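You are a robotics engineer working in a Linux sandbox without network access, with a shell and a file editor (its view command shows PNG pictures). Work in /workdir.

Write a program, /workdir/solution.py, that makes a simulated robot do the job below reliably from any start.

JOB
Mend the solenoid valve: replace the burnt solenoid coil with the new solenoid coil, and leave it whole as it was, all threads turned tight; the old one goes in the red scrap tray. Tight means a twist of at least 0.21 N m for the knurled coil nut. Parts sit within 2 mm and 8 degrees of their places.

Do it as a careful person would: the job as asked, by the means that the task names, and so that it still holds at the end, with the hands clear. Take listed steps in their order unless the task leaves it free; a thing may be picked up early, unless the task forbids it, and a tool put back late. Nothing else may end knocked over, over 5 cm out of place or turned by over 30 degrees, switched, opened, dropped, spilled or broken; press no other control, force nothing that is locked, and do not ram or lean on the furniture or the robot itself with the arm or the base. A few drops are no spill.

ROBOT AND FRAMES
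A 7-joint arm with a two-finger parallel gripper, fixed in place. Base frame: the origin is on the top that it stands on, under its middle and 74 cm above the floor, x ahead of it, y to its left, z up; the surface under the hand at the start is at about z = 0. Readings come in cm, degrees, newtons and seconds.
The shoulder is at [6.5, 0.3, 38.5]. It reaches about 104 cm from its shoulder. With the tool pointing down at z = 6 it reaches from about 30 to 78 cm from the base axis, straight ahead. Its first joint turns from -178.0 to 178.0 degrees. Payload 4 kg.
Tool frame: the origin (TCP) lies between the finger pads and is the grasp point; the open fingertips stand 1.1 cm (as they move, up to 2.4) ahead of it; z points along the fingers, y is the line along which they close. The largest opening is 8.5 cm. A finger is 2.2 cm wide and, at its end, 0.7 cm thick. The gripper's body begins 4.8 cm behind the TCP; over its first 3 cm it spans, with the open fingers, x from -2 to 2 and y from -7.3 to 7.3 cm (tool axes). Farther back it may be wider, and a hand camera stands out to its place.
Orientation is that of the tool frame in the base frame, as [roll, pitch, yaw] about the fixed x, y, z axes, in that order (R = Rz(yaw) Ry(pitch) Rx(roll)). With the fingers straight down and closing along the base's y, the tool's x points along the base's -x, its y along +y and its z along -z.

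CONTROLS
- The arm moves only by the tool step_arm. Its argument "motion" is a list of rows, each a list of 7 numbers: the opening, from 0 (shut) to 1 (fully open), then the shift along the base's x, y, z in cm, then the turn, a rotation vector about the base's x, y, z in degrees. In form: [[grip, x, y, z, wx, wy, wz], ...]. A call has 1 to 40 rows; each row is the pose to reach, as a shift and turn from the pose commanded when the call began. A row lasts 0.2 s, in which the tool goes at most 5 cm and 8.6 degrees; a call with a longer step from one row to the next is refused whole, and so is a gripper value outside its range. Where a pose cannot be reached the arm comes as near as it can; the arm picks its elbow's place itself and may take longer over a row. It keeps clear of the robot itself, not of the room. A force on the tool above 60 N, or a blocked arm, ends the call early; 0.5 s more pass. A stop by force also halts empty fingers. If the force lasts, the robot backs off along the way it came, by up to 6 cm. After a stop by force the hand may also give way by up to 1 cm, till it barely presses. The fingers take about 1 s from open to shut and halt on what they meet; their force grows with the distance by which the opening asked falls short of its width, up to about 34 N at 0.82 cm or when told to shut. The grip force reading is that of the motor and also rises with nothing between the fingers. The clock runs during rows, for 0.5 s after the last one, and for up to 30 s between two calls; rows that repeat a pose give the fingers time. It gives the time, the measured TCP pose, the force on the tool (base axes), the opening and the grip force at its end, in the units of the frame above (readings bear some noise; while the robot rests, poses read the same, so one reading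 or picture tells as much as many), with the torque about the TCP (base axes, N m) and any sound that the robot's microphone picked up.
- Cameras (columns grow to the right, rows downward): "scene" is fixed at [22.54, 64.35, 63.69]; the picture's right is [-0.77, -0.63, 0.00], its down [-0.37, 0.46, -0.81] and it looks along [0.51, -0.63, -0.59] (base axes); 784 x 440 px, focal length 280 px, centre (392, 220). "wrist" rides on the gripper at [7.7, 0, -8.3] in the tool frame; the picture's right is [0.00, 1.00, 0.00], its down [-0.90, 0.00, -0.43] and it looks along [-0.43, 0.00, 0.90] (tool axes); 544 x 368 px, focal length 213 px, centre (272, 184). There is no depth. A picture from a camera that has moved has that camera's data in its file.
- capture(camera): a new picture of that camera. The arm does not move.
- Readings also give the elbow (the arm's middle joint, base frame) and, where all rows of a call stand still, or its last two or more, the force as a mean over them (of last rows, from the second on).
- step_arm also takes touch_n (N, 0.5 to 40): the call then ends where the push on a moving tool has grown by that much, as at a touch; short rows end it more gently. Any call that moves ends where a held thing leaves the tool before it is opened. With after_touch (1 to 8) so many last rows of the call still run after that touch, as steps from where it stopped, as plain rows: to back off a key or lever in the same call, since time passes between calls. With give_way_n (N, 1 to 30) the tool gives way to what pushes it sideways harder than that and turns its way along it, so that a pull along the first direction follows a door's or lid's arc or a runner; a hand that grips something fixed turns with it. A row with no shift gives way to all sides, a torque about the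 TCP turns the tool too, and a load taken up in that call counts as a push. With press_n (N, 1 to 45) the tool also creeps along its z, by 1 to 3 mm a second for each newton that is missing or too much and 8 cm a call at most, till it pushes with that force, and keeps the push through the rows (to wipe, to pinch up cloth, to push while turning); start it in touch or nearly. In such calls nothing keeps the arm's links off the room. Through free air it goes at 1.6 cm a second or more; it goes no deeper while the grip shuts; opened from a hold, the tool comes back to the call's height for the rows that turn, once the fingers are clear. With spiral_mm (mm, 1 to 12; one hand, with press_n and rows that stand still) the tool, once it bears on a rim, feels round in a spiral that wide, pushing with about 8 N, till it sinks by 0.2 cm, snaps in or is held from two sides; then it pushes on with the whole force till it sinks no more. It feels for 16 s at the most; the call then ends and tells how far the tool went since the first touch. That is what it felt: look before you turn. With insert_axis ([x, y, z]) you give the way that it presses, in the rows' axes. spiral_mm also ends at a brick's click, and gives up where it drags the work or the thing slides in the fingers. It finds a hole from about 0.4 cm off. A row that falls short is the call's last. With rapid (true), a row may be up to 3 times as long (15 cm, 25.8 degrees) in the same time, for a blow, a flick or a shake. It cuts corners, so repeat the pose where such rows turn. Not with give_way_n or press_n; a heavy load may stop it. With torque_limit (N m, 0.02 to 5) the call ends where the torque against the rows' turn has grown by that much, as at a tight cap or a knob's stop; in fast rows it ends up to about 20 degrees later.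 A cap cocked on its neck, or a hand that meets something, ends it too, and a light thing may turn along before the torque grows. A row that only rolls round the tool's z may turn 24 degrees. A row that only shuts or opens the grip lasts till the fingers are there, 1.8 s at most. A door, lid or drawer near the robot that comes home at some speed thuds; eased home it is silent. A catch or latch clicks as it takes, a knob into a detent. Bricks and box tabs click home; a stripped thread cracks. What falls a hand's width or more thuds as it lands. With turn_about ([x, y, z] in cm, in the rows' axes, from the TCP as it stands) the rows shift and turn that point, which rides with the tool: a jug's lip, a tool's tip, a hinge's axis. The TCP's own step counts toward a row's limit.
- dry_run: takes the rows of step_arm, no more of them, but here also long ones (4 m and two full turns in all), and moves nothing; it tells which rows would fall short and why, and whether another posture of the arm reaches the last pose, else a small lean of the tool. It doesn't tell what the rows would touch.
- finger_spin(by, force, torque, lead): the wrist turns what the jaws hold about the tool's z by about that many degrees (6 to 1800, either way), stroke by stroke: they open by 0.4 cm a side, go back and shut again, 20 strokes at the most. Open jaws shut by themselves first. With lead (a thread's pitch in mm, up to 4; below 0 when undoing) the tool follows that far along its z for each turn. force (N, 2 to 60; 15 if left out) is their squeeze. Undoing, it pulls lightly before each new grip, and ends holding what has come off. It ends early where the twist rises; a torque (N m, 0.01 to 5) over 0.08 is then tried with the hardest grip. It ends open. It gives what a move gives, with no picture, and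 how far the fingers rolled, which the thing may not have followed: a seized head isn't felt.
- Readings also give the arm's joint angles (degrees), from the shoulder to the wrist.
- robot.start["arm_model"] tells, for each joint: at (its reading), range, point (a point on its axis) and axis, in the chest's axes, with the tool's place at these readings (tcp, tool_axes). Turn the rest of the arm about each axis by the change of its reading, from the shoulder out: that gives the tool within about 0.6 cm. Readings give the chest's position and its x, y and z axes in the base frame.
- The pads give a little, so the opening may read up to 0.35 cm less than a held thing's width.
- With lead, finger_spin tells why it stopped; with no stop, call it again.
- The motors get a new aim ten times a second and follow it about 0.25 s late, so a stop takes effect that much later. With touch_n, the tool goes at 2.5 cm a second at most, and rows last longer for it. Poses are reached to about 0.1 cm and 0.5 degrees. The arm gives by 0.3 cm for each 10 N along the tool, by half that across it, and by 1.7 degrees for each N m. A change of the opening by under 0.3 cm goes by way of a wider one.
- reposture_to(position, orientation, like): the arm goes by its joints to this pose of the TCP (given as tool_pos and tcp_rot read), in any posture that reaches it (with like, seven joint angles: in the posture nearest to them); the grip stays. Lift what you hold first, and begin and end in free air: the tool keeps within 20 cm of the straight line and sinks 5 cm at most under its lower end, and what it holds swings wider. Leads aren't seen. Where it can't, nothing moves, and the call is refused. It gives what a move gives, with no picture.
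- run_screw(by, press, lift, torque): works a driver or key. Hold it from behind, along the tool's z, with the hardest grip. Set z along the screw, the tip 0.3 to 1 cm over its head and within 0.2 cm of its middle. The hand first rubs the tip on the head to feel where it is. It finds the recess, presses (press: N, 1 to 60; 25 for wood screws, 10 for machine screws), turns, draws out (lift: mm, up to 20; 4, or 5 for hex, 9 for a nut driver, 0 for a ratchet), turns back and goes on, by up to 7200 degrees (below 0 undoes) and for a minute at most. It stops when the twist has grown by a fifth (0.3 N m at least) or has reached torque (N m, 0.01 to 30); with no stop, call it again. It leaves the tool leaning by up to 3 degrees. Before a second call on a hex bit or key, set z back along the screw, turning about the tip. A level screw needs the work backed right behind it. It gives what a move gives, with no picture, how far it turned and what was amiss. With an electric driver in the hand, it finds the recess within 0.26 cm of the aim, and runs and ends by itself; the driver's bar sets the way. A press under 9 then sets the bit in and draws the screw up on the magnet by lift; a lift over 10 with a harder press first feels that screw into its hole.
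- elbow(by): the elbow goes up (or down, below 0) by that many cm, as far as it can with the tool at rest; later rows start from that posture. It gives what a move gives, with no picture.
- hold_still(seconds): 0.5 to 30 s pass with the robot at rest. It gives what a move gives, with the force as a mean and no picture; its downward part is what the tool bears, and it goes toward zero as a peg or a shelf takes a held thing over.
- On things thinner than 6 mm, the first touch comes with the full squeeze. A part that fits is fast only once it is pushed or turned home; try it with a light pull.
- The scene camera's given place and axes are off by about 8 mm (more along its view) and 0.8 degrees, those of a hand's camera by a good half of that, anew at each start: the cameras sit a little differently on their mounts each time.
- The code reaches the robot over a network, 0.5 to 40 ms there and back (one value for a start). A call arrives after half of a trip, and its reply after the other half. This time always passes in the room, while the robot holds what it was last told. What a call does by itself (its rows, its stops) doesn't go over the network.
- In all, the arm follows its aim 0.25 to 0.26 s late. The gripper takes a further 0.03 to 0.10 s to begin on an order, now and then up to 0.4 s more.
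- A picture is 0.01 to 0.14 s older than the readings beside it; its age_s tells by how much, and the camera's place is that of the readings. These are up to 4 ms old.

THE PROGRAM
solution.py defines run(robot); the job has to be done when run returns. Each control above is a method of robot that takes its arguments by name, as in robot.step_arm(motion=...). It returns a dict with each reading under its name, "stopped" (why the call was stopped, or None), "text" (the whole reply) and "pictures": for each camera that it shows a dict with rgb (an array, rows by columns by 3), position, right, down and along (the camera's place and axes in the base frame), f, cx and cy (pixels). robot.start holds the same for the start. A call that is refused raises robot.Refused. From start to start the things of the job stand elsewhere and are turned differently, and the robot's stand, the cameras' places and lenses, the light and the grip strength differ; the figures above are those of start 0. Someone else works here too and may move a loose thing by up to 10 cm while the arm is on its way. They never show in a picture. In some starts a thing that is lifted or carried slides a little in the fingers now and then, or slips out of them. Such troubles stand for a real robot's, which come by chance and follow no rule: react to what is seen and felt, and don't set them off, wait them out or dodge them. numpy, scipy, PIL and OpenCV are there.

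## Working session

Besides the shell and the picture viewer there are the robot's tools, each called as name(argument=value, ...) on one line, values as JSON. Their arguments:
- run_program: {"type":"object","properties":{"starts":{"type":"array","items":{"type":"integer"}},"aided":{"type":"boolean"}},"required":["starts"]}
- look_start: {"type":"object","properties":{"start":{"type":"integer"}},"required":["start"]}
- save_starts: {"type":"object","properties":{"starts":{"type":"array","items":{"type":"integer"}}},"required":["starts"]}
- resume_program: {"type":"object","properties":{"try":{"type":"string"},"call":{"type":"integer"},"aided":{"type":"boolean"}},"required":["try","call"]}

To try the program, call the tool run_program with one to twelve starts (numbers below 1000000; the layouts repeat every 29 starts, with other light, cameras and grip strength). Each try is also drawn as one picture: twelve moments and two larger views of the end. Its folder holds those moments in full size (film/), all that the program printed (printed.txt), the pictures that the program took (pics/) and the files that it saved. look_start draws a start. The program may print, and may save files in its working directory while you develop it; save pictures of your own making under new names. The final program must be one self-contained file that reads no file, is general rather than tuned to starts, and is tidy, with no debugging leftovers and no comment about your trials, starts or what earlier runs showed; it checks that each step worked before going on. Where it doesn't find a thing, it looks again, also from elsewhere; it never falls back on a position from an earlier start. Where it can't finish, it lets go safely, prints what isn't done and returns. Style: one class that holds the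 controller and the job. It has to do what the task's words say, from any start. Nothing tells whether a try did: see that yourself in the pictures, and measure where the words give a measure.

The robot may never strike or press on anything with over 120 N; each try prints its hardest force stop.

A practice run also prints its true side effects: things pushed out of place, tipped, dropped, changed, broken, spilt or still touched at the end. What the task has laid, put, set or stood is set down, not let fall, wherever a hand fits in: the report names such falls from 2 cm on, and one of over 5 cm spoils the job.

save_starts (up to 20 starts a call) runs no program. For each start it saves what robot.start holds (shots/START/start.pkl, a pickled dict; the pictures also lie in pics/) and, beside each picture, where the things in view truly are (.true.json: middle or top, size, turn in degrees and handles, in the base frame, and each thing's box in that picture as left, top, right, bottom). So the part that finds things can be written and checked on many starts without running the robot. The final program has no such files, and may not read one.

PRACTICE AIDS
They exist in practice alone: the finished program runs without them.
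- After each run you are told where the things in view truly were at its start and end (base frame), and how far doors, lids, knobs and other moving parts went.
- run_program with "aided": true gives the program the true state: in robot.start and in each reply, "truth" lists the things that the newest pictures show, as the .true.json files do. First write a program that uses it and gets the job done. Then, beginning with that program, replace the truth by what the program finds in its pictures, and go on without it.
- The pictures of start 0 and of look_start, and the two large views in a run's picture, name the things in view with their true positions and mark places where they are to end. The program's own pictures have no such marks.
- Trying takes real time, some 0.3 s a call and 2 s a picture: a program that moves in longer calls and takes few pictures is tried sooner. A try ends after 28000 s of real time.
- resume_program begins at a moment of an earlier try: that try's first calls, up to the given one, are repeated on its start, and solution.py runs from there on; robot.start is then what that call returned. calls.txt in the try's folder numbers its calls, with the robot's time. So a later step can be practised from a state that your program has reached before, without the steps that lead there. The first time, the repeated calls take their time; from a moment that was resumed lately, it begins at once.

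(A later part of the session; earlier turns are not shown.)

run_program(starts=[0,1,2,3,5,6,7,8,9,10,11,12], aided=true)

```text
start 0: the program crashed; ended at 233 s after 139 calls; force stops 0; side effects: none; picture: runs/015_start0/film.png
truly, at the start (base frame, cm): solenoid coil middle [53.4, -3.5, 2.2], turned 136.0 degrees; coil spacer middle [52.3, -15.6, 10.3], turned -45.0 degrees; solenoid coil middle [52.0, -15.9, 12.8], turned -45.0 degrees; knurled coil nut middle [52.3, -15.6, 15.8], turned -45.0 degrees; burnt solenoid coil middle [52.0, -15.9, 7.7], turned -45.0 degrees; red scrap tray top [73.5, -32.5, 0.4], turned -45.0 degrees; leaflet middle [70.3, 6.7, 13.3], turned -53.0 degrees
truly, at the end (base frame, cm): solenoid coil middle [53.4, -3.5, 2.2], turned 136.0 degrees; coil spacer middle [36.7, -31.0, 0.5], turned -45.0 degrees; solenoid coil middle [48.5, -32.3, 2.2], turned -45.0 degrees; knurled coil nut middle [42.5, -25.3, 0.9], turned 123.0 degrees; burnt solenoid coil middle [73.0, -32.1, 2.6], turned 67.0 degrees; red scrap tray top [73.5, -32.5, 0.4], turned -45.0 degrees; leaflet middle [70.3, 6.7, 13.3], turned -53.0 degrees; scrap tray middle [73.5, -32.5, 1.5], turned -45.0 degrees
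[-0.045 -0.032  1.83 ] yaw 168 tilt 0 gap 2.93  t 162.9
    hand low knurled coil nut [-0.053 -0.01   1.8  ] yaw 168 tilt 0 gap 2.93  t 164.8
set t 166.6 [42.42, -25.35, 2.7] [-179.8, 0.1, -134.7] F [-0.3, 0.0, 1.0] T [0.0, -0.03, -0.02] gap 2.93 33.2 q [-27, 54, 12, 107, -28, 21, -74] stopped in row 6: the force on the tool changed by as much a 
    hand grip solenoid coil [-0.042  0.008  1.64 ] yaw 0 tilt 0 gap 4.22  t 177.2
    hand up solenoid coil [-0.005  0.037  1.65 ] yaw 0 tilt 1 gap 4.22  t 179.3
    hand carry solenoid coil [-0.09  -0.008  1.7  ] yaw 0 tilt 0 gap 4.22  t 181.2
    hand low solenoid coil [-0.059  0.04   1.66 ] yaw 0 tilt 1 gap 4.22  t 183.2
set t 185.0 [48.77, -32.04, 3.84] [179.9, 0.1, -135.1] F [-0.2, 0.6, -1.1] T [0.01, 0.01, 0.0] gap 4.22 33.3 q [-26, 59, 18, 88, -27, 37, -77] stopped in row 6: the force on the tool changed by as much a 
    hand grip coil spacer [-0.098 -0.049  1.879] yaw 0 tilt 0 gap 4.22  t 195.8
    hand up coil spacer [-0.05 -0.    1.9 ] yaw 0 tilt 1 gap 4.22  t 197.9
    hand carry coil spacer [-0.099  0.007  1.9  ] yaw 0 tilt 1 gap 4.22  t 200.1
    hand low coil spacer [-0.085 -0.017  1.92 ] yaw 0 tilt 0 gap 4.22  t 202.0
set t 203.6 [36.66, -31.08, 2.38] [179.9, 0.0, -135.0] F [0.4, 0.9, -0.3] T [0.0, 0.03, 0.03] gap 4.22 32.9 q [-37, 54, 13, 108, -31, 21, -62] stopped in row 5: the force on the tool changed by as much a 
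    hand grip burnt solenoid coil [-0.013  0.013  3.73 ] yaw 0 tilt 0 gap 4.21  t 214.7
    hand up burnt solenoid coil [0.017 0.001 3.8  ] yaw 0 tilt 1 gap 4.21  t 217.5
    hand carry burnt solenoid coil [-0.06  -0.014  3.673] yaw 0 tilt 6 gap 4.21  t 221.4
    hand low burnt solenoid coil [-0.038 -0.033  3.683] yaw 1 tilt 5 gap 4.21  t 222.9
set t 224.8 [72.17, -31.76, 6.45] [-180.0, -7.0, -23.6] F [0.6, 0.2, -1.6] T [0.04, 0.02, 0.0] gap 4.21 33.4 q [-26, 75, 1, 38, -2, 60, 3] stopped in row 7: the force on the tool changed by as much a 
real 236.43132948875427
Traceback (most recent call last):
  File "solution.py", line 58, in run
    try: job(a,robot)
         ~~~^^^^^^^^^
  File "solution.py", line 130, in job
    az=fetch(C,axis(new),5.6,0.75); put(C,az,22,11.3)
  File "solution.py", line 120, in fetch
    az=c[0]
       ~^^^
IndexError: list index out of range

start 1: the program crashed; ended at 276 s after 178 calls; force stops 0; side effects: none; picture: runs/015_start1/film.png
truly, at the start (base frame, cm): solenoid coil middle [42.0, 13.1, 2.2], turned -67.0 degrees; coil spacer middle [43.8, 31.1, 10.3], turned 45.0 degrees; solenoid coil middle [44.2, 30.8, 12.8], turned 45.0 degrees; knurled coil nut middle [43.8, 31.1, 15.8], turned 45.0 degrees; burnt solenoid coil middle [44.2, 30.8, 7.7], turned 45.0 degrees; red scrap tray top [60.8, 52.3, 0.4], turned 45.0 degrees; leaflet middle [19.5, 40.9, 13.3], turned 35.0 degrees
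truly, at the end (base frame, cm): solenoid coil middle [44.2, 30.8, 7.7], turned 43.0 degrees; coil spacer middle [59.5, 15.5, 0.5], turned 46.0 degrees; solenoid coil middle [60.6, 27.2, 2.2], turned 45.0 degrees; knurled coil nut middle [53.7, 21.3, 0.9], turned -103.0 degrees; burnt solenoid coil middle [60.3, 51.8, 2.6], turned 130.0 degrees; red scrap tray top [60.8, 52.3, 0.4], turned 45.0 degrees
0 gap 4.2  t 237.1
    hand carry solenoid coil [-0.016 -0.041  3.4  ] yaw 180 tilt 0 gap 4.2  t 241.1
    hand over solenoid coil [-0.003  0.008  3.42 ] yaw 180 tilt 0 gap 4.2  t 242.2
enter t 245.8 [43.76, 31.11, 20.03] [179.9, 0.1, 135.1] F [0.15, 0.3, -2.71] T [-0.03, -0.03, -0.01] gap 4.2 37.1 q [21, 41, -30, 94, 25, 52, 74]  
seat t 250.3 [43.83, 31.05, 11.31] [-180.0, -0.3, 134.6] F [1.15, 0.97, -2.57] T [0.05, -0.07, 0.07] gap 4.2 37.3 q [23, 50, -26, 97, 30, 40, 70]  
    hand seat solenoid coil [-0.027  0.014  3.41 ] yaw -180 tilt 0 gap 4.2  t 250.3
    hand grip coil spacer [-0.004  0.046  1.94 ] yaw 0 tilt 0 gap 4.21  t 268.5
    hand up coil spacer [ 0.003  0.623 21.543] yaw 1 tilt 0 gap 0.03 stopped in row 7: the held thing left the tool; th t 270.4
LOST t 272.9 [59.42, 15.63, 21.55] [-179.5, 0.1, -45.2] F [0.02, 0.04, -0.18] T [-0.03, 0.02, 0.01] gap 0.03 28.7 q [27, 44, 19, 80, -16, 59, -49]  
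    solenoid coil [44.2, 30.8, 7.7] 43.0 0 [5.5, 9.8]
    coil spacer [59.5, 15.5, 0.5] 46.0 0 [0.0, 0.9]
    solenoid coil [60.6, 27.2, 2.2] 45.0 0 [0.0, 4.3]
    knurled coil nut [53.7, 21.3, 0.9] -103.0 0 [0.0, 1.7]
    burnt solenoid coil [60.3, 51.8, 2.6] 130.0 0 [0.4, 4.7]
    solenoid coil [44.2, 30.8, 7.7] 43.0 0 [5.5, 9.8]
    coil spacer [59.5, 15.5, 0.5] 46.0 0 [0.0, 0.9]
    solenoid coil [60.6, 27.2, 2.2] 45.0 0 [0.0, 4.3]
    knurled coil nut [53.7, 21.3, 0.9] -103.0 0 [0.0, 1.7]
    burnt solenoid coil [60.3, 51.8, 2.6] 130.0 0 [0.4, 4.7]
real 292.00056314468384
Traceback (most recent call last):
  File "solution.py", line 58, in run
    try: job(a,robot)
         ~~~^^^^^^^^^
  File "solution.py", line 131, in job
    az=fetch(S,spots[2],2.4,0.75); put(S,az,19,11.8)
  File "solution.py", line 123, in fetch
    a.go(p+z*Z,az,v=2); a.go(p+z*Z,az); a.jaw(0); hand(name,'grip'); a.go(p+24*Z,az); hand(name,'up')
                                                                                      ~~~~^^^^^^^^^^^
  File "solution.py", line 74, in hand
    a.last=robot.hold_still(seconds=2); a.show('LOST'); a.jaw(1); tr(a); a.go(np.r_[a.p[:2],30]); tr(a); raise RuntimeError('lost')
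                                                                                                         ^^^^^^^^^^^^^^^^^^^^^^^^^^
RuntimeError: lost

start 2: the program crashed; ended at 246 s after 154 calls; force stops 0; side effects: none; picture: runs/015_start2/film.png
truly, at the start (base frame, cm): solenoid coil middle [32.2, 49.7, 2.2], turned 20.0 degrees; coil spacer middle [19.0, 53.0, 10.3], turned 90.0 degrees; solenoid coil middle [19.5, 53.0, 12.8], turned 90.0 degrees; knurled coil nut middle [19.0, 53.0, 15.8], turned 90.0 degrees; burnt solenoid coil middle [19.5, 53.0, 7.7], turned 90.0 degrees; red scrap tray top [16.0, 80.0, 0.4], turned 90.0 degrees; leaflet middle [-15.6, 46.0, 13.3], turned 88.0 degrees
truly, at the end (base frame, cm): solenoid coil middle [33.4, 53.7, 2.2], turned 26.0 degrees; coil spacer middle [33.0, 35.1, 0.5], turned 90.0 degrees; solenoid coil middle [41.5, 53.1, 2.2], turned 90.0 degrees; knurled coil nut middle [33.1, 62.1, 0.9], turned -48.0 degrees; burnt solenoid coil middle [15.8, 79.0, 2.6], turned 164.0 degrees; red scrap tray top [16.0, 80.0, 0.4], turned 90.0 degrees; scrap tray middle [16.0, 80.0, 1.5], turned 90.0 degrees
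p 4.2  t 208.9
    hand up burnt solenoid coil [-0.02   0.005  3.76 ] yaw -1 tilt 0 gap 4.2  t 211.7
    hand carry burnt solenoid coil [-0.055  0.047  3.853] yaw -4 tilt 8 gap 4.2  t 215.2
    hand low burnt solenoid coil [-0.027 -0.039  3.843] yaw -4 tilt 8 gap 4.2  t 218.2
set t 219.6 [15.64, 78.24, 7.91] [180.0, -9.9, 78.6] F [0.5, -0.4, -2.2] T [-0.01, 0.01, 0.02] gap 4.2 41.7 q [83, 89, 15, 1, -14, 80, -4]  {'out of reach, approached as far as the arm can': 'row 2 (row 2: joint 4 at its end (1 is at the shoulder); short by 0.5 cm and 1.0 degrees)'}
    hand grip solenoid coil [ 0.024 -0.011  3.41 ] yaw 0 tilt 0 gap 4.23  t 238.7
    hand up solenoid coil [-3.411 -2.412 21.782] yaw 6 tilt 0 gap 0.03 stopped in row 7: the held thing left the tool; th t 240.6
LOST t 243.1 [32.1, 50.05, 23.92] [-180.0, 0.2, -70.1] F [0.09, -0.09, -0.14] T [0.02, -0.01, -0.02] gap 0.03 31.1 q [89, 51, 54, 76, -42, 73, -103]  
    solenoid coil [33.4, 53.7, 2.2] 26.0 0 [0.0, 4.3]
    coil spacer [33.0, 35.1, 0.5] 90.0 0 [0.0, 0.9]
    solenoid coil [41.5, 53.1, 2.2] 90.0 0 [0.0, 4.3]
    knurled coil nut [33.1, 62.1, 0.9] -48.0 0 [0.0, 1.7]
    burnt solenoid coil [15.8, 79.0, 2.6] 164.0 0 [0.4, 4.7]
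    solenoid coil [33.4, 53.7, 2.2] 26.0 0 [0.0, 4.3]
    coil spacer [33.0, 35.1, 0.5] 90.0 0 [0.0, 0.9]
    solenoid coil [41.5, 53.1, 2.2] 90.0 0 [0.0, 4.3]
    knurled coil nut [33.1, 62.1, 0.9] -48.0 0 [0.0, 1.7]
    burnt solenoid coil [15.8, 79.0, 2.6] 164.0 0 [0.4, 4.7]
real 267.50162529945374
Traceback (most recent call last):
  File "solution.py", line 58, in run
    try: job(a,robot)
         ~~~^^^^^^^^^
  File "solution.py", line 130, in job
    az=fetch(C,axis(new),5.6,0.75); put(C,az,22,11.3)
  File "solution.py", line 123, in fetch
    a.go(p+z*Z,az,v=2); a.go(p+z*Z,az); a.jaw(0); hand(name,'grip'); a.go(p+24*Z,az); hand(name,'up')
                                                                                      ~~~~^^^^^^^^^^^
  File "solution.py", line 74, in hand
    a.last=robot.hold_still(seconds=2); a.show('LOST'); a.jaw(1); tr(a); a.go(np.r_[a.p[:2],30]); tr(a); raise RuntimeError('lost')
                                                                                                         ^^^^^^^^^^^^^^^^^^^^^^^^^^
RuntimeError: lost

start 3: the program crashed; ended at 257 s after 163 calls; force stops 0; side effects: none; picture: runs/015_start3/film.png
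truly, at the start (base frame, cm): solenoid coil middle [33.5, 37.8, 2.2], turned 99.0 degrees; coil spacer middle [19.0, 53.0, 10.3], turned 90.0 degrees; solenoid coil middle [19.5, 53.0, 12.8], turned 90.0 degrees; knurled coil nut middle [19.0, 53.0, 15.8], turned 90.0 degrees; burnt solenoid coil middle [19.5, 53.0, 7.7], turned 90.0 degrees; red scrap tray top [16.0, 80.0, 0.4], turned 90.0 degrees
truly, at the end (base frame, cm): solenoid coil middle [19.4, 53.0, 7.7], turned 88.0 degrees; coil spacer middle [40.9, 53.0, 0.5], turned 90.0 degrees; solenoid coil middle [33.5, 62.0, 2.2], turned 90.0 degrees; knurled coil nut middle [33.1, 53.2, 0.9], turned -47.0 degrees; burnt solenoid coil middle [15.9, 79.1, 2.6], turned 168.0 degrees; red scrap tray top [16.0, 80.0, 0.4], turned 90.0 degrees; leaflet middle [-1.9, 48.0, 13.3], turned 85.0 degrees; scrap tray middle [16.0, 80.0, 1.5], turned 90.0 degrees
97 ] yaw 0 tilt 0 gap 4.18  t 190.3
    hand up coil spacer [-0.034 -0.024  2.03 ] yaw 0 tilt 0 gap 4.18  t 192.5
    hand carry coil spacer [-0.067 -0.049  2.03 ] yaw 0 tilt 0 gap 4.18  t 194.6
    hand low coil spacer [-0.05  0.03  2.02] yaw 0 tilt 0 gap 4.18  t 196.6
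set t 198.3 [40.95, 53.04, 2.45] [179.9, 0.0, -0.1] F [0.0, 0.3, 0.3] T [-0.02, -0.05, 0.01] gap 4.18 32.6 q [61, 69, 10, 61, -12, 51, -50] stopped in row 6: the force on the tool changed by as much a 
    hand grip burnt solenoid coil [ 0.073 -0.01   3.73 ] yaw 0 tilt 0 gap 4.21  t 209.1
    hand up burnt solenoid coil [0.013 0.02  3.78 ] yaw 0 tilt 1 gap 4.21  t 211.8
    hand carry burnt solenoid coil [ 0.076 -0.024  3.744] yaw 0 tilt 9 gap 4.21  t 215.0
    hand low burnt solenoid coil [-0.148 -0.045  3.903] yaw 0 tilt 5 gap 4.21  t 217.1
set t 220.2 [15.71, 78.18, 6.57] [-180.0, -9.9, 78.7] F [0.6, 0.3, -2.4] T [-0.05, -0.01, -0.02] gap 4.21 32.0 q [83, 90, 17, 1, -16, 79, -4] stopped in row 11: the force on the tool changed by as much  
    hand grip solenoid coil [-0.069  0.047  3.42 ] yaw 0 tilt 0 gap 4.18  t 238.2
    hand up solenoid coil [-0.108 -0.014  3.68 ] yaw -2 tilt 2 gap 4.18  t 240.1
    hand carry solenoid coil [-0.03   0.046  3.71 ] yaw -2 tilt 3 gap 4.18  t 242.2
    hand over solenoid coil [-0.033  0.033  3.69 ] yaw -2 tilt 2 gap 4.18  t 243.4
enter t 246.8 [19.03, 52.96, 19.95] [-180.0, 0.1, 0.2] F [0.33, 0.32, -2.13] T [0.02, 0.0, 0.01] gap 4.18 31.7 q [101, 50, 46, 83, -38, 63, -48]  
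seat t 251.3 [18.95, 52.96, 11.33] [-179.9, 0.1, -0.3] F [0.18, -0.19, 0.16] T [-0.03, 0.02, 0.01] gap 4.18 31.8 q [99, 57, 42, 86, -44, 54, -44]  
    hand seat solenoid coil [-0.044 -0.051  3.63 ] yaw -2 tilt 0 gap 4.18  t 251.3
real 270.6479539871216
Traceback (most recent call last):
  File "solution.py", line 58, in run
    try: job(a,robot)
         ~~~^^^^^^^^^
  File "solution.py", line 131, in job
    az=fetch(S,spots[2],2.4,0.75); put(S,az,19,11.8)
  File "solution.py", line 115, in fetch
    a.go(o+24*Z,lug,grip=g); t=near(name,p,'over')
                               ~~~~^^^^^^^^^^^^^^^
  File "solution.py", line 69, in near
    if not T: raise RuntimeError('not seen '+name)
              ^^^^^^^^^^^^^^^^^^^^^^^^^^^^^^^^^^^^
RuntimeError: not seen coil spacer

start 5: the program crashed; ended at 308 s after 202 calls; force stops 0; side effects: none; picture: runs/015_start5/film.png
truly, at the start (base frame, cm): solenoid coil middle [55.3, 17.7, 2.2], turned 156.0 degrees; coil spacer middle [48.0, 26.0, 10.3], turned 0.0 degrees; solenoid coil middle [48.0, 25.5, 12.8], turned 0.0 degrees; knurled coil nut middle [48.0, 26.0, 15.8], turned 0.0 degrees; burnt solenoid coil middle [48.0, 25.5, 7.7], turned 0.0 degrees; red scrap tray top [75.0, 29.0, 0.4], turned 0.0 degrees
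truly, at the end (base frame, cm): solenoid coil middle [48.0, 25.5, 7.7], turned 0.0 degrees; coil spacer middle [48.0, 26.0, 10.3], turned -1.0 degrees; solenoid coil middle [65.2, 12.4, 2.2], turned -8.0 degrees; knurled coil nut middle [48.1, 4.0, 0.9], turned 166.0 degrees; burnt solenoid coil middle [74.3, 28.7, 2.6], turned 111.0 degrees; red scrap tray top [75.0, 29.0, 0.4], turned 0.0 degrees; scrap tray middle [75.0, 29.0, 1.5], turned 0.0 degrees
  hand over coil spacer [-0.047  0.026  1.98 ] yaw 0 tilt 0 gap 4.19  t 279.9
enter t 283.4 [48.03, 25.98, 16.97] [-179.9, -0.3, -89.9] F [-0.25, -0.18, -0.73] T [-0.01, -0.04, 0.0] gap 4.19 40.1 q [46, 42, 22, 95, -20, 47, -105]  
seat t 286.5 [48.04, 25.93, 12.21] [179.9, 0.1, -90.4] F [-0.6, -0.4, 0.5] T [-0.04, -0.03, 0.02] gap 4.19 39.0 q [44, 47, 20, 97, -22, 40, -103] stopped in row 12: the force on the tool changed by as much  
    hand seat coil spacer [-0.066  0.037  1.91 ] yaw -1 tilt 0 gap 4.19 stopped in row 12: the force on the tool changed b t 286.5
    hand grip solenoid coil [0.025 0.005 1.55 ] yaw 0 tilt 0 gap 4.2  t 300.1
    hand up solenoid coil [-1.01   0.659 21.984] yaw -8 tilt 0 gap 0.0 stopped in row 8: the held thing left the tool; th t 302.3
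LOST t 304.9 [65.89, 12.0, 24.16] [-179.9, -0.3, -90.0] F [0.11, 0.12, -0.04] T [-0.02, 0.0, 0.04] gap 0.0 30.6 q [22, 50, 24, 63, -19, 71, -90]  
    solenoid coil [48.0, 25.5, 7.7] 0.0 0 [5.5, 9.8]
    coil spacer [48.0, 26.0, 10.3] -1.0 0 [9.8, 10.7]
    solenoid coil [65.2, 12.4, 2.2] -8.0 0 [0.0, 4.3]
    knurled coil nut [48.1, 4.0, 0.9] 166.0 0 [0.0, 1.7]
    burnt solenoid coil [74.3, 28.7, 2.6] 111.0 0 [0.4, 4.7]
    solenoid coil [48.0, 25.5, 7.7] 0.0 0 [5.5, 9.8]
    coil spacer [48.0, 26.0, 10.3] -1.0 0 [9.8, 10.7]
    solenoid coil [65.2, 12.4, 2.2] -8.0 0 [0.0, 4.3]
    knurled coil nut [48.1, 4.0, 0.9] 166.0 0 [0.0, 1.7]
    burnt solenoid coil [74.3, 28.7, 2.6] 111.0 0 [0.4, 4.7]
real 312.2481098175049
Traceback (most recent call last):
  File "solution.py", line 58, in run
    try: job(a,robot)
         ~~~^^^^^^^^^
  File "solution.py", line 132, in job
    az=fetch(C,spots[1],3.8,0.75); put(C,az,20.3,14)
  File "solution.py", line 123, in fetch
    a.go(p+z*Z,az,v=2); a.go(p+z*Z,az); a.jaw(0); hand(name,'grip'); a.go(p+24*Z,az); hand(name,'up')
                                                                                      ~~~~^^^^^^^^^^^
  File "solution.py", line 74, in hand
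    a.last=robot.hold_still(seconds=2); a.show('LOST'); a.jaw(1); tr(a); a.go(np.r_[a.p[:2],30]); tr(a); raise RuntimeError('lost')
                                                                                                         ^^^^^^^^^^^^^^^^^^^^^^^^^^
RuntimeError: lost

start 6: the program ran to its end; ended at 463 s after 279 calls; force stops 0; side effects: none; picture: runs/015_start6/film.png
truly, at the start (base frame, cm): solenoid coil middle [42.3, -2.6, 2.2], turned -14.0 degrees; coil spacer middle [52.3, -15.6, 10.3], turned -45.0 degrees; solenoid coil middle [52.0, -15.9, 12.8], turned -45.0 degrees; knurled coil nut middle [52.3, -15.6, 15.8], turned -45.0 degrees; burnt solenoid coil middle [52.0, -15.9, 7.7], turned -45.0 degrees; red scrap tray top [73.5, -32.5, 0.4], turned -45.0 degrees; leaflet middle [62.0, 4.9, 13.3], turned -56.0 degrees
truly, at the end (base frame, cm): solenoid coil middle [52.0, -15.9, 7.7], turned -49.0 degrees; coil spacer middle [52.3, -15.6, 10.2], turned -46.0 degrees; solenoid coil middle [52.0, -15.9, 12.8], turned -45.0 degrees; knurled coil nut middle [52.3, -15.6, 15.8], turned 34.0 degrees; burnt solenoid coil middle [72.7, -32.2, 2.6], turned 66.0 degrees; red scrap tray top [73.5, -32.5, 0.4], turned -45.0 degrees; leaflet middle [62.0, 4.9, 13.3], turned -56.0 degrees; scrap tray middle [73.5, -32.5, 1.5], turned -45.0 degrees
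p knurled coil nut [-0.034 -0.031  1.75 ] yaw 167 tilt 0 gap 2.9  t 316.4
    hand over knurled coil nut [-0.009 -0.004  1.78 ] yaw 167 tilt 0 gap 2.9  t 324.3
touch t 327.5 [52.32, -15.58, 18.53] [179.9, 0.3, 93.3] F [0.1, 1.1, -0.1] T [0.01, 0.0, 0.04] gap 2.9 41.7 q [-32, 41, -21, 95, 19, 48, 96] stopped in row 7: the force on the tool changed by as much a 
turn t 331.4 [52.33, -15.55, 18.41] [-180.0, 0.3, -126.6] F [-0.3, -0.1, -0.6] T [-0.04, -0.15, -0.01] gap 2.9 41.3 q [4, 43, 37, 96, -32, 52, -81]  
turn t 342.8 [52.35, -15.5, 18.35] [-179.9, -0.1, -126.9] F [-0.6, 1.9, -0.1] T [0.04, 0.0, -0.02] gap 2.98 42.4 q [5, 43, 38, 96, -32, 52, -81]  
turn t 354.3 [52.36, -15.51, 18.29] [180.0, 0.1, -126.7] F [-0.4, 4.0, 1.1] T [0.06, -0.02, 0.02] gap 3.0 41.4 q [4, 43, 37, 96, -32, 52, -81]  
turn t 365.7 [52.33, -15.55, 18.14] [-179.9, 0.0, -127.1] F [2.0, 0.8, 0.0] T [0.05, -0.08, -0.04] gap 2.93 41.1 q [5, 43, 38, 97, -32, 52, -81]  
turn t 377.4 [52.37, -15.54, 18.1] [179.8, 0.1, -126.9] F [-1.4, 3.5, -0.3] T [-0.02, -0.16, 0.0] gap 2.98 41.5 q [5, 43, 38, 96, -33, 52, -80]  
turn t 388.8 [52.36, -15.48, 17.96] [-179.7, 0.2, -126.7] F [-0.1, 2.1, 0.3] T [0.01, 0.01, -0.02] gap 3.0 41.4 q [5, 43, 38, 97, -33, 51, -80]  
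turn t 400.2 [52.37, -15.49, 17.86] [-179.9, 0.0, -126.8] F [0.5, 3.0, 0.4] T [0.16, 0.09, 0.0] gap 2.89 41.4 q [5, 43, 38, 97, -33, 51, -80]  
turn t 412.1 [52.36, -15.49, 17.78] [-179.7, 0.2, -126.9] F [0.5, 2.7, 0.1] T [0.07, -0.03, 0.03] gap 2.95 41.6 q [5, 43, 38, 97, -33, 51, -80]  
turn t 423.5 [52.35, -15.49, 17.69] [-179.7, 0.4, -127.0] F [1.5, 3.3, -0.3] T [0.07, 0.03, 0.01] gap 3.0 41.7 q [4, 43, 37, 97, -33, 50, -80]  
turn t 433.7 [52.3, -15.57, 17.7] [-179.8, -0.2, -24.3] F [0.4, -0.4, 0.7] T [0.07, 0.0, -0.18] gap 2.92 41.8 q [-12, 39, 10, 96, -10, 45, 3] stopped in row 10: the torque grew by the amount asked; the  
0.42 t 445.9 [52.31, -15.57, 17.7] [-179.7, -0.5, -40.0] F [0.1, -0.02, 0.04] T [0.0, 0.01, -0.02] gap 4.41 0.0 q [-9, 40, 15, 97, -13, 45, -10] the twist at the wrist rose to the torque asked for {'fingers rolled': 1.0, 'strokes': 2}
    knurled coil nut [52.3, -15.6, 15.8] 36.0 0 [15.0, 16.7]
0.3 t 458.3 [52.3, -15.56, 17.68] [-179.9, -0.5, -41.7] F [-0.23, 0.1, 0.06] T [-0.02, -0.01, -0.03] gap 4.41 0.1 q [-9, 40, 15, 97, -14, 45, -11] the twist at the wrist rose to the torque asked for {'fingers rolled': 1.0, 'strokes': 2}
    knurled coil nut [52.3, -15.6, 15.8] 34.0 0 [15.0, 16.7]
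real 452.7419652938843

start 7: the program crashed; ended at 313 s after 226 calls; force stops 0; side effects: none; picture: runs/015_start7/film.png
truly, at the start (base frame, cm): solenoid coil middle [37.9, 30.0, 2.2], turned 99.0 degrees; coil spacer middle [34.0, 48.0, 10.3], turned 90.0 degrees; solenoid coil middle [34.5, 48.0, 12.8], turned 90.0 degrees; knurled coil nut middle [34.0, 48.0, 15.8], turned 90.0 degrees; burnt solenoid coil middle [34.5, 48.0, 7.7], turned 90.0 degrees; red scrap tray top [31.0, 75.0, 0.4], turned 90.0 degrees
truly, at the end (base frame, cm): solenoid coil middle [34.5, 48.0, 7.7], turned 90.0 degrees; coil spacer middle [34.0, 48.0, 10.3], turned 90.0 degrees; solenoid coil middle [34.5, 48.0, 12.9], turned 88.0 degrees; knurled coil nut middle [43.3, 49.0, 0.9], turned -142.0 degrees; burnt solenoid coil middle [30.7, 74.3, 2.6], turned 157.0 degrees; red scrap tray top [31.0, 75.0, 0.4], turned 90.0 degrees; leaflet middle [12.7, 49.0, 13.3], turned 93.0 degrees; scrap tray middle [31.0, 75.0, 1.5], turned 90.0 degrees
9, 0.1, 0.2] F [-1.86, -0.04, 0.44] T [-0.05, 0.09, -0.04] gap 4.17 38.6 q [72, 47, 23, 81, -20, 57, -45]  
seat t 291.8 [34.02, 48.03, 18.58] [179.8, 0.1, 0.3] F [-2.0, 0.1, 0.2] T [0.04, 0.05, 0.04] gap 4.17 38.2 q [72, 47, 23, 80, -20, 57, -45] stopped in row 2: the force on the tool changed by as much a 
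    hand seat solenoid coil [0.083 0.025 1.68 ] yaw 0 tilt 0 gap 4.17 stopped in row 2: the force on the tool changed by t 291.8
    hand grip knurled coil nut [-0.045  0.03   1.67 ] yaw -126 tilt 0 gap 2.96  t 304.2
    hand up knurled coil nut [-4.545 -1.147 23.072] yaw 128 tilt 180 gap 0.0 stopped in row 8: the held thing left the tool; th t 306.7
LOST t 309.2 [47.97, 47.91, 23.94] [179.9, 0.3, 0.2] F [0.04, 0.11, 0.04] T [0.02, -0.02, 0.0] gap 0.0 32.1 q [58, 54, 23, 54, -19, 76, -38]  
    solenoid coil [34.5, 48.0, 7.7] 90.0 0 [5.5, 9.8]
    coil spacer [34.0, 48.0, 10.3] 90.0 0 [9.8, 10.7]
    solenoid coil [34.5, 48.0, 12.9] 88.0 0 [10.7, 15.0]
    knurled coil nut [43.3, 49.0, 0.9] -142.0 180 [0.0, 1.7]
    burnt solenoid coil [30.7, 74.3, 2.6] 157.0 0 [0.4, 4.7]
    solenoid coil [34.5, 48.0, 7.7] 90.0 0 [5.5, 9.8]
    coil spacer [34.0, 48.0, 10.3] 90.0 0 [9.8, 10.7]
    solenoid coil [34.5, 48.0, 12.9] 88.0 0 [10.7, 15.0]
    knurled coil nut [43.3, 49.0, 0.9] -142.0 180 [0.0, 1.7]
    burnt solenoid coil [30.7, 74.3, 2.6] 157.0 0 [0.4, 4.7]
real 323.0958206653595
Traceback (most recent call last):
  File "solution.py", line 58, in run
    try: job(a,robot)
         ~~~^^^^^^^^^
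  File "solution.py", line 133, in job
    fetch(N,spots[0],2.6,0.6); a.go(o+22*Z,b+110); a.go(o+19.4*Z,b+110); t=hand(N,'over'); a.go(a.p+(o-axis(t))*[1,1,0],b+110)
    ~~~~~^^^^^^^^^^^^^^^^^^^^
  File "solution.py", line 123, in fetch
    a.go(p+z*Z,az,v=2); a.go(p+z*Z,az); a.jaw(0); hand(name,'grip'); a.go(p+24*Z,az); hand(name,'up')
                                                                                      ~~~~^^^^^^^^^^^
  File "solution.py", line 74, in hand
    a.last=robot.hold_still(seconds=2); a.show('LOST'); a.jaw(1); tr(a); a.go(np.r_[a.p[:2],30]); tr(a); raise RuntimeError('lost')
                                                                                                         ^^^^^^^^^^^^^^^^^^^^^^^^^^
RuntimeError: lost

start 8: the program ran to its end; ended at 468 s after 279 calls; force stops 0; side effects: none; picture: runs/015_start8/film.png
truly, at the start (base frame, cm): solenoid coil middle [27.8, 41.9, 2.2], turned 100.0 degrees; coil spacer middle [19.0, 53.0, 10.3], turned 90.0 degrees; solenoid coil middle [19.5, 53.0, 12.8], turned 90.0 degrees; knurled coil nut middle [19.0, 53.0, 15.8], turned 90.0 degrees; burnt solenoid coil middle [19.5, 53.0, 7.7], turned 90.0 degrees; red scrap tray top [16.0, 80.0, 0.4], turned 90.0 degrees
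truly, at the end (base frame, cm): solenoid coil middle [19.4, 53.0, 7.7], turned 89.0 degrees; coil spacer middle [19.0, 53.0, 10.2], turned 89.0 degrees; solenoid coil middle [19.5, 53.0, 12.8], turned 89.0 degrees; knurled coil nut middle [19.0, 53.0, 15.8], turned 171.0 degrees; burnt solenoid coil middle [15.8, 79.0, 2.6], turned 169.0 degrees; red scrap tray top [16.0, 80.0, 0.4], turned 90.0 degrees; scrap tray middle [16.0, 80.0, 1.5], turned 90.0 degrees; leaflet middle [-15.7, 45.5, 13.3], turned 79.0 degrees
] yaw -145 tilt 0 gap 2.96  t 316.0
    hand up knurled coil nut [-0.    -0.047  1.7  ] yaw -145 tilt 0 gap 2.96  t 318.1
    hand over knurled coil nut [-0.053  0.033  1.7  ] yaw -144 tilt 0 gap 2.96  t 324.9
touch t 328.1 [19.01, 52.99, 18.45] [-179.9, -0.1, -179.5] F [0.6, -0.6, 0.2] T [0.02, 0.02, 0.01] gap 2.96 33.6 q [72, 45, -8, 82, 7, 53, 99] stopped in row 7: the force on the tool changed by as much a 
turn t 332.1 [19.03, 53.0, 18.37] [-179.8, -0.1, -40.0] F [3.2, -0.3, 0.6] T [-0.06, 0.07, 0.0] gap 2.96 33.9 q [102, 52, 49, 84, -42, 63, -85]  
turn t 343.7 [18.99, 52.99, 18.29] [-179.8, 0.0, -40.1] F [1.0, 2.0, -0.1] T [0.09, 0.06, 0.03] gap 2.98 33.5 q [97, 49, 37, 84, -32, 58, -92]  
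turn t 355.2 [19.02, 53.0, 18.21] [180.0, 0.1, -40.3] F [-0.2, -5.3, 0.5] T [0.03, -0.05, -0.02] gap 2.91 33.4 q [95, 48, 33, 84, -29, 57, -94]  
turn t 367.2 [19.02, 52.98, 18.14] [-179.7, -0.2, -40.2] F [1.8, 2.5, 0.0] T [0.07, -0.01, 0.06] gap 2.97 34.1 q [94, 47, 31, 84, -27, 56, -96]  
turn t 378.8 [19.0, 53.0, 18.07] [-179.9, 0.1, -39.9] F [-1.7, 2.0, 0.4] T [0.06, 0.01, 0.0] gap 2.97 33.9 q [93, 47, 31, 84, -27, 56, -96]  
turn t 390.3 [18.98, 53.03, 17.92] [-179.9, 0.3, -40.0] F [-2.2, -0.2, 0.1] T [0.11, 0.07, -0.01] gap 2.89 33.4 q [93, 48, 31, 84, -28, 56, -95]  
turn t 401.8 [19.07, 52.93, 17.89] [-179.7, -0.1, -40.2] F [2.5, -0.3, 1.0] T [-0.01, -0.01, -0.05] gap 3.0 33.6 q [94, 48, 32, 84, -28, 56, -95]  
turn t 413.4 [19.05, 52.95, 17.77] [-179.7, 0.2, -40.1] F [2.5, 1.8, 0.6] T [0.12, -0.15, 0.02] gap 2.97 33.8 q [93, 47, 29, 84, -26, 55, -96]  
turn t 424.9 [19.04, 52.97, 17.64] [-179.9, 0.1, -40.2] F [1.6, -2.3, 0.4] T [0.02, 0.01, 0.04] gap 2.91 34.0 q [92, 47, 29, 84, -26, 55, -96]  
turn t 435.0 [19.01, 52.97, 17.64] [-179.9, -0.1, 62.3] F [1.2, -1.6, 1.3] T [0.02, 0.01, -0.12] gap 2.89 33.8 q [77, 45, 2, 83, -2, 52, -12] stopped in row 10: the torque grew by the amount asked; the  
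0.42 t 451.8 [19.05, 52.97, 17.6] [-179.7, 0.0, -40.4] F [0.15, -0.13, -0.07] T [0.01, -0.01, -0.01] gap 4.38 0.1 q [88, 46, 22, 84, -19, 53, -102]  {'fingers rolled': 90.0, 'strokes': 3}
    knurled coil nut [19.0, 53.0, 15.8] 171.0 0 [15.0, 16.7]
0.3 t 464.4 [19.02, 52.95, 17.58] [-179.9, 0.0, -54.6] F [-0.05, -0.11, 0.11] T [-0.01, -0.02, 0.0] gap 4.52 0.0 q [90, 47, 25, 84, -22, 54, -114] the twist at the wrist rose to the torque asked for {'fingers rolled': 1.0, 'strokes': 2}
    knurled coil nut [19.0, 53.0, 15.8] 171.0 0 [15.0, 16.7]
real 476.40711522102356

start 9: the program crashed; ended at 239 s after 154 calls; force stops 0; side effects: none; picture: runs/015_start9/film.png
truly, at the start (base frame, cm): solenoid coil middle [16.9, 70.4, 2.2], turned 99.0 degrees; coil spacer middle [26.0, 52.0, 10.3], turned -90.0 degrees; solenoid coil middle [25.5, 52.0, 12.8], turned -90.0 degrees; knurled coil nut middle [26.0, 52.0, 15.8], turned -90.0 degrees; burnt solenoid coil middle [25.5, 52.0, 7.7], turned -90.0 degrees; red scrap tray top [29.0, 25.0, 0.4], turned -90.0 degrees
truly, at the end (base frame, cm): solenoid coil middle [16.9, 71.9, 2.2], turned 100.0 degrees; coil spacer middle [12.2, 43.1, 0.5], turned -90.0 degrees; solenoid coil middle [11.5, 61.1, 2.2], turned -89.0 degrees; knurled coil nut middle [12.0, 52.0, 0.9], turned -43.0 degrees; burnt solenoid coil middle [27.4, 23.9, 2.6], turned -90.0 degrees; red scrap tray top [29.0, 25.0, 0.4], turned -90.0 degrees; leaflet middle [56.3, 61.5, 13.3], turned -85.0 degrees
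nged by as much a 
    hand grip burnt solenoid coil [-0.045 -0.06   3.65 ] yaw 0 tilt 0 gap 4.2  t 203.8
    hand up burnt solenoid coil [-0.067 -0.004  3.66 ] yaw 0 tilt 1 gap 4.2  t 206.5
    hand carry burnt solenoid coil [-0.026  0.018  3.65 ] yaw -1 tilt 0 gap 4.2  t 209.1
    hand low burnt solenoid coil [-0.027 -0.052  3.72 ] yaw -1 tilt 0 gap 4.2  t 210.6
set t 212.7 [27.87, 23.92, 6.27] [179.7, 0.2, -179.8] F [0.0, 1.2, -2.0] T [0.02, -0.02, 0.01] gap 4.2 39.6 q [41, 45, -8, 130, 50, 7, 84] stopped in row 8: the force on the tool changed by as much a 
    hand grip solenoid coil [0.054 0.063 3.54 ] yaw 0 tilt 0 gap 4.19  t 230.2
    hand up solenoid coil [-0.056 -1.354 22.195] yaw 1 tilt 0 gap 0.0 stopped in row 7: the held thing left the tool; th t 232.4
LOST t 234.9 [16.59, 70.54, 24.38] [179.8, -0.2, 9.2] F [0.11, -0.01, 0.12] T [-0.01, 0.02, 0.0] gap 0.0 30.1 q [82, 74, 1, 8, -1, 99, -72]  
    solenoid coil [16.9, 71.9, 2.2] 100.0 0 [0.0, 4.3]
    coil spacer [12.2, 43.1, 0.5] -90.0 0 [0.0, 0.9]
    solenoid coil [11.5, 61.1, 2.2] -89.0 0 [0.0, 4.3]
    knurled coil nut [12.0, 52.0, 0.9] -43.0 0 [0.0, 1.7]
    burnt solenoid coil [27.4, 23.9, 2.6] -90.0 0 [0.4, 4.7]
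    solenoid coil [16.9, 71.9, 2.2] 100.0 0 [0.0, 4.3]
    coil spacer [12.2, 43.1, 0.5] -90.0 0 [0.0, 0.9]
    solenoid coil [11.5, 61.1, 2.2] -89.0 0 [0.0, 4.3]
    knurled coil nut [12.0, 52.0, 0.9] -43.0 0 [0.0, 1.7]
    burnt solenoid coil [27.4, 23.9, 2.6] -90.0 0 [0.4, 4.7]
real 247.26405000686646
Traceback (most recent call last):
  File "solution.py", line 58, in run
    try: job(a,robot)
         ~~~^^^^^^^^^
  File "solution.py", line 130, in job
    az=fetch(C,axis(new),5.6,0.75); put(C,az,22,11.3)
  File "solution.py", line 123, in fetch
    a.go(p+z*Z,az,v=2); a.go(p+z*Z,az); a.jaw(0); hand(name,'grip'); a.go(p+24*Z,az); hand(name,'up')
                                                                                      ~~~~^^^^^^^^^^^
  File "solution.py", line 74, in hand
    a.last=robot.hold_still(seconds=2); a.show('LOST'); a.jaw(1); tr(a); a.go(np.r_[a.p[:2],30]); tr(a); raise RuntimeError('lost')
                                                                                                         ^^^^^^^^^^^^^^^^^^^^^^^^^^
RuntimeError: lost

start 10: the program ran to its end; ended at 448 s after 279 calls; force stops 0; side effects: none; picture: runs/015_start10/film.png
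truly, at the start (base frame, cm): solenoid coil middle [61.3, 37.5, 2.2], turned -143.0 degrees; coil spacer middle [55.2, 18.4, 10.3], turned -135.0 degrees; solenoid coil middle [54.8, 18.7, 12.8], turned -135.0 degrees; knurled coil nut middle [55.2, 18.4, 15.8], turned -135.0 degrees; burnt solenoid coil middle [54.8, 18.7, 7.7], turned -135.0 degrees; red scrap tray top [38.2, -2.8, 0.4], turned -135.0 degrees
truly, at the end (base frame, cm): solenoid coil middle [54.8, 18.7, 7.7], turned -134.0 degrees; coil spacer middle [55.2, 18.3, 10.2], turned -135.0 degrees; solenoid coil middle [54.9, 18.7, 12.8], turned -135.0 degrees; knurled coil nut middle [55.2, 18.4, 15.8], turned -53.0 degrees; burnt solenoid coil middle [36.4, -2.3, 2.6], turned -135.0 degrees; red scrap tray top [38.2, -2.8, 0.4], turned -135.0 degrees; leaflet middle [84.9, 6.3, 13.3], turned -139.0 degrees; scrap tray middle [38.2, -2.8, 1.5], turned -135.0 degrees
    hand up knurled coil nut [-0.039  0.003  1.84 ] yaw 46 tilt 0 gap 2.9  t 305.6
    hand over knurled coil nut [ 0.029 -0.021  1.78 ] yaw 46 tilt 0 gap 2.9  t 308.4
touch t 311.5 [55.17, 18.37, 18.54] [-180.0, 0.0, 128.6] F [-0.9, -2.1, -0.3] T [0.0, 0.02, -0.07] gap 2.9 44.1 q [3, 47, -30, 87, 27, 54, 87] stopped in row 7: the force on the tool changed by as much a 
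turn t 315.4 [55.16, 18.4, 18.42] [-179.9, 0.1, -91.2] F [0.3, -2.4, -1.2] T [0.03, -0.02, 0.0] gap 2.9 44.0 q [36, 44, 27, 88, -23, 53, -93]  
turn t 326.7 [55.15, 18.32, 18.42] [-179.6, 0.0, -91.9] F [-2.3, -4.5, 3.4] T [-0.01, -0.09, 0.02] gap 2.96 44.0 q [36, 44, 27, 89, -23, 52, -94]  
turn t 338.5 [55.13, 18.33, 18.33] [-179.7, -0.2, -91.7] F [0.3, -0.9, 0.0] T [0.0, 0.0, -0.01] gap 2.99 43.8 q [36, 44, 26, 89, -22, 52, -95]  
turn t 349.9 [55.14, 18.32, 18.21] [-179.8, -0.2, -92.0] F [1.8, -3.4, 0.1] T [-0.02, 0.07, -0.01] gap 2.88 43.6 q [36, 44, 26, 89, -22, 52, -95]  
turn t 361.2 [55.14, 18.34, 18.18] [-179.9, 0.2, -92.0] F [-4.5, -0.5, 1.9] T [0.02, -0.01, 0.04] gap 2.96 43.9 q [35, 44, 26, 89, -22, 52, -94]  
turn t 373.0 [55.17, 18.5, 18.04] [180.0, 0.1, -91.7] F [-2.0, 0.5, -0.4] T [-0.01, -0.05, 0.0] gap 2.95 43.4 q [35, 44, 24, 88, -21, 52, -95]  
turn t 384.8 [55.16, 18.35, 17.91] [-179.9, 0.3, -91.9] F [-0.3, 0.3, -0.2] T [-0.07, 0.0, 0.0] gap 2.88 43.8 q [35, 44, 24, 89, -22, 52, -94]  
turn t 396.1 [55.14, 18.29, 17.8] [-179.8, -0.1, -92.0] F [-2.4, -3.9, -0.1] T [-0.01, -0.03, 0.0] gap 2.96 43.8 q [35, 44, 24, 89, -21, 51, -95]  
turn t 407.9 [55.14, 18.35, 17.73] [-179.9, 0.3, -91.8] F [-1.2, -2.0, -0.1] T [0.05, 0.01, -0.04] gap 2.98 43.4 q [34, 44, 23, 89, -21, 51, -95]  
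turn t 417.9 [55.2, 18.36, 17.71] [-179.9, 0.1, 12.5] F [0.2, 0.2, 1.3] T [0.24, 0.12, -0.12] gap 2.89 43.9 q [17, 43, -5, 88, 4, 49, -11] stopped in row 10: the torque grew by the amount asked; the  
0.42 t 430.0 [55.18, 18.38, 17.65] [179.8, 0.0, -4.3] F [-0.14, 0.07, -0.11] T [0.0, 0.02, -0.02] gap 4.44 0.0 q [20, 43, 0, 88, 0, 49, -25] the twist at the wrist rose to the torque asked for {'fingers rolled': 11.0, 'strokes': 2}
    knurled coil nut [55.2, 18.4, 15.8] -50.0 0 [15.0, 16.7]
0.3 t 441.8 [55.18, 18.37, 17.63] [179.9, 0.1, -8.2] F [0.09, -0.04, 0.22] T [0.02, -0.02, 0.03] gap 4.44 0.0 q [21, 43, 1, 88, -1, 49, -28] the twist at the wrist rose to the torque asked for {'fingers rolled': 1.0, 'strokes': 2}
    knurled coil nut [55.2, 18.4, 15.8] -53.0 0 [15.0, 16.7]
real 467.9715054035187

start 11: the program ran to its end; ended at 460 s after 279 calls; force stops 0; side effects: none; picture: runs/015_start11/film.png
truly, at the start (base frame, cm): solenoid coil middle [44.4, 23.7, 2.2], turned 145.0 degrees; coil spacer middle [36.8, 31.1, 10.3], turned 45.0 degrees; solenoid coil middle [37.1, 30.8, 12.8], turned 45.0 degrees; knurled coil nut middle [36.8, 31.1, 15.8], turned 45.0 degrees; burnt solenoid coil middle [37.1, 30.8, 7.7], turned 45.0 degrees; red scrap tray top [53.7, 52.3, 0.4], turned 45.0 degrees; scrap tray middle [53.7, 52.3, 1.5], turned 45.0 degrees; leaflet middle [10.4, 54.0, 13.3], turned 47.0 degrees
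truly, at the end (base frame, cm): solenoid coil middle [37.1, 30.8, 7.7], turned 48.0 degrees; coil spacer middle [36.8, 31.1, 10.2], turned 43.0 degrees; solenoid coil middle [37.1, 30.7, 12.8], turned 45.0 degrees; knurled coil nut middle [36.8, 31.1, 15.8], turned 118.0 degrees; burnt solenoid coil middle [53.0, 51.0, 2.6], turned 45.0 degrees; red scrap tray top [53.7, 52.3, 0.4], turned 45.0 degrees; scrap tray middle [53.7, 52.3, 1.5], turned 45.0 degrees; leaflet middle [10.4, 54.0, 13.3], turned 47.0 degrees
urled coil nut [ 0.042 -0.04   1.65 ] yaw -153 tilt 0 gap 3.0  t 313.8
    hand over knurled coil nut [0.075 0.014 1.64 ] yaw -153 tilt 0 gap 3.0  t 320.8
touch t 323.8 [36.79, 31.1, 18.4] [-179.9, 0.0, 150.2] F [-0.1, 0.9, 0.1] T [-0.17, 0.03, -0.04] gap 2.91 44.9 q [22, 39, -34, 105, 30, 45, 78] stopped in row 7: the force on the tool changed by as much a 
turn t 327.7 [36.76, 31.15, 18.32] [-179.9, -0.1, -69.9] F [-0.8, -3.9, -1.5] T [0.04, -0.03, 0.03] gap 2.91 45.3 q [63, 36, 26, 107, -22, 43, -95]  
turn t 339.7 [36.75, 31.12, 18.28] [180.0, 0.3, -70.2] F [-3.0, -0.4, -0.7] T [0.07, 0.0, 0.02] gap 2.99 44.9 q [63, 36, 26, 107, -23, 42, -94]  
turn t 351.2 [36.76, 31.13, 18.2] [-179.8, 0.2, -70.2] F [-3.2, 0.6, -1.1] T [0.11, -0.08, -0.02] gap 2.97 44.6 q [62, 36, 25, 107, -22, 42, -95]  
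turn t 362.8 [36.75, 31.11, 18.05] [-179.8, 0.4, -69.8] F [-0.5, -0.4, 0.5] T [-0.03, 0.0, -0.04] gap 2.9 45.2 q [62, 36, 24, 107, -22, 42, -95]  
turn t 374.1 [36.73, 31.26, 18.0] [-179.8, 0.3, -70.0] F [-1.7, 1.7, 0.6] T [0.09, 0.04, 0.0] gap 3.0 44.2 q [62, 36, 25, 107, -22, 42, -95]  
turn t 385.5 [36.77, 31.16, 17.89] [-179.9, 0.0, -70.2] F [-2.7, 0.8, 0.9] T [-0.03, -0.03, 0.04] gap 2.96 45.0 q [62, 36, 25, 107, -22, 42, -95]  
turn t 396.9 [36.77, 31.08, 17.75] [-179.8, 0.1, -69.9] F [0.6, -1.1, 1.2] T [0.01, 0.05, 0.01] gap 2.95 44.9 q [62, 36, 25, 107, -22, 41, -94]  
turn t 408.2 [36.76, 31.17, 17.68] [-179.8, 0.1, -70.1] F [-2.4, 3.9, -0.8] T [0.01, -0.01, 0.0] gap 2.99 44.9 q [62, 36, 25, 107, -22, 41, -94]  
turn t 420.3 [36.77, 31.08, 17.6] [-179.8, 0.1, -70.0] F [0.9, 1.4, 0.0] T [0.06, -0.01, 0.01] gap 2.95 44.8 q [63, 36, 26, 107, -23, 41, -94]  
turn t 431.1 [36.78, 31.11, 17.56] [-179.8, 0.0, 30.2] F [-1.5, 0.6, -0.1] T [-0.05, -0.06, -0.17] gap 2.92 44.7 q [43, 35, -3, 106, 3, 39, -17] stopped in row 11: the torque grew by the amount asked; the  
0.42 t 443.4 [36.81, 31.12, 17.56] [-179.8, 0.0, 14.4] F [-0.08, -0.01, 0.22] T [0.0, 0.01, -0.01] gap 4.4 0.1 q [46, 35, 1, 106, -1, 39, -30] the twist at the wrist rose to the torque asked for {'fingers rolled': 1.0, 'strokes': 2}
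    knurled coil nut [36.8, 31.1, 15.8] 119.0 0 [15.0, 16.7]
0.3 t 455.7 [36.85, 31.11, 17.54] [-179.9, 0.0, 13.7] F [0.02, -0.27, -0.02] T [-0.01, 0.0, -0.05] gap 4.4 0.0 q [46, 35, 1, 106, -1, 39, -30] the twist at the wrist rose to the torque asked for {'fingers rolled': 1.0, 'strokes': 2}
    knurled coil nut [36.8, 31.1, 15.8] 118.0 0 [15.0, 16.7]
real 453.76238346099854

start 12: the program ran to its end; ended at 475 s after 279 calls; force stops 0; side effects: none; picture: runs/015_start12/film.png
truly, at the start (base frame, cm): solenoid coil middle [42.3, 30.5, 2.2], turned -25.0 degrees; coil spacer middle [34.0, 38.0, 10.3], turned 90.0 degrees; solenoid coil middle [34.5, 38.0, 12.8], turned 90.0 degrees; knurled coil nut middle [34.0, 38.0, 15.8], turned 90.0 degrees; burnt solenoid coil middle [34.5, 38.0, 7.7], turned 90.0 degrees; red scrap tray top [31.0, 65.0, 0.4], turned 90.0 degrees
truly, at the end (base frame, cm): solenoid coil middle [34.5, 38.0, 7.7], turned 89.0 degrees; solenoid coil middle [34.5, 38.0, 12.8], turned 89.0 degrees; knurled coil nut middle [34.0, 38.0, 15.8], turned 176.0 degrees; burnt solenoid coil middle [30.8, 63.8, 2.6], turned 90.0 degrees; red scrap tray top [31.0, 65.0, 0.4], turned 90.0 degrees; leaflet middle [4.8, 44.3, 13.3], turned 100.0 degrees; scrap tray middle [31.0, 65.0, 1.5], turned 90.0 degrees
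rled coil nut [ 0.08 -0.01  1.84] yaw -118 tilt 0 gap 2.99  t 318.0
    hand over knurled coil nut [ 0.093 -0.041  1.84 ] yaw -118 tilt 0 gap 2.99  t 324.0
touch t 327.0 [34.07, 37.95, 18.57] [180.0, 0.0, 158.5] F [-0.8, 0.1, -0.5] T [-0.02, 0.0, 0.0] gap 2.99 31.8 q [32, 42, -35, 98, 31, 49, 79] stopped in row 6: the force on the tool changed by as much a 
turn t 330.9 [33.98, 38.05, 18.46] [-179.8, 0.4, -61.6] F [-2.3, 0.6, -0.7] T [0.0, 0.04, 0.0] gap 2.99 31.8 q [69, 38, 24, 100, -21, 46, -96]  
turn t 342.3 [33.99, 38.0, 18.39] [-179.9, -0.1, -61.7] F [0.3, -0.6, 0.7] T [-0.01, -0.02, -0.01] gap 2.96 31.8 q [69, 38, 24, 100, -20, 46, -97]  
turn t 353.7 [34.02, 37.93, 18.24] [-179.8, -0.1, -62.1] F [2.4, -3.2, -0.8] T [0.0, -0.01, 0.0] gap 2.89 31.8 q [69, 39, 24, 100, -20, 46, -97]  
turn t 365.1 [34.01, 38.0, 18.21] [-179.9, -0.2, -62.1] F [-0.5, -3.0, 1.3] T [0.04, -0.07, 0.03] gap 3.01 31.6 q [70, 39, 25, 100, -21, 46, -97]  
turn t 376.5 [34.0, 38.01, 18.06] [-179.8, 0.0, -61.9] F [-0.1, 0.7, -0.8] T [-0.01, 0.03, -0.04] gap 2.96 31.4 q [70, 39, 25, 100, -21, 46, -97]  
turn t 387.9 [34.0, 37.95, 18.06] [-179.7, 0.1, -61.9] F [0.9, -0.4, 2.9] T [-0.02, 0.03, 0.02] gap 2.87 31.8 q [69, 39, 24, 100, -21, 45, -97]  
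turn t 400.1 [33.97, 38.02, 17.82] [-179.8, 0.2, -61.7] F [1.1, 0.1, 0.5] T [0.0, -0.05, 0.0] gap 2.98 31.5 q [69, 39, 24, 100, -21, 45, -96]  
turn t 412.3 [34.0, 37.98, 17.86] [-179.9, 0.2, -62.0] F [1.1, -0.1, 0.2] T [0.05, 0.02, -0.06] gap 2.95 31.6 q [70, 39, 26, 100, -23, 46, -95]  
turn t 423.7 [34.0, 37.97, 17.75] [-179.6, 0.2, -62.1] F [-1.1, -0.7, 0.6] T [-0.02, 0.01, -0.03] gap 2.87 31.9 q [69, 39, 24, 100, -21, 45, -97]  
turn t 433.7 [34.09, 38.06, 17.66] [-179.5, 0.0, 39.9] F [0.1, 0.1, 0.3] T [0.02, -0.02, 0.03] gap 2.89 31.7 q [50, 38, -4, 99, 3, 43, -16] stopped in row 10: the torque grew by the amount asked; the  
0.42 t 446.3 [34.14, 38.04, 17.63] [-179.8, 0.1, 12.2] F [-0.14, -0.23, 0.02] T [0.0, -0.01, -0.01] gap 4.43 0.2 q [56, 38, 4, 99, -4, 43, -38] the twist at the wrist rose to the torque asked for {'fingers rolled': 11.0, 'strokes': 2}
    knurled coil nut [34.0, 38.0, 15.8] 178.0 0 [15.0, 16.7]
0.3 t 471.8 [33.99, 37.98, 17.68] [-179.7, 0.2, -21.1] F [0.26, 0.02, 0.06] T [-0.01, 0.0, -0.03] gap 4.43 0.0 q [61, 38, 12, 100, -11, 43, -64] the twist at the wrist rose to the torque asked for {'fingers rolled': 86.0, 'strokes': 4}
    knurled coil nut [34.0, 38.0, 15.8] 176.0 0 [15.0, 16.7]
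real 475.06347250938416
```

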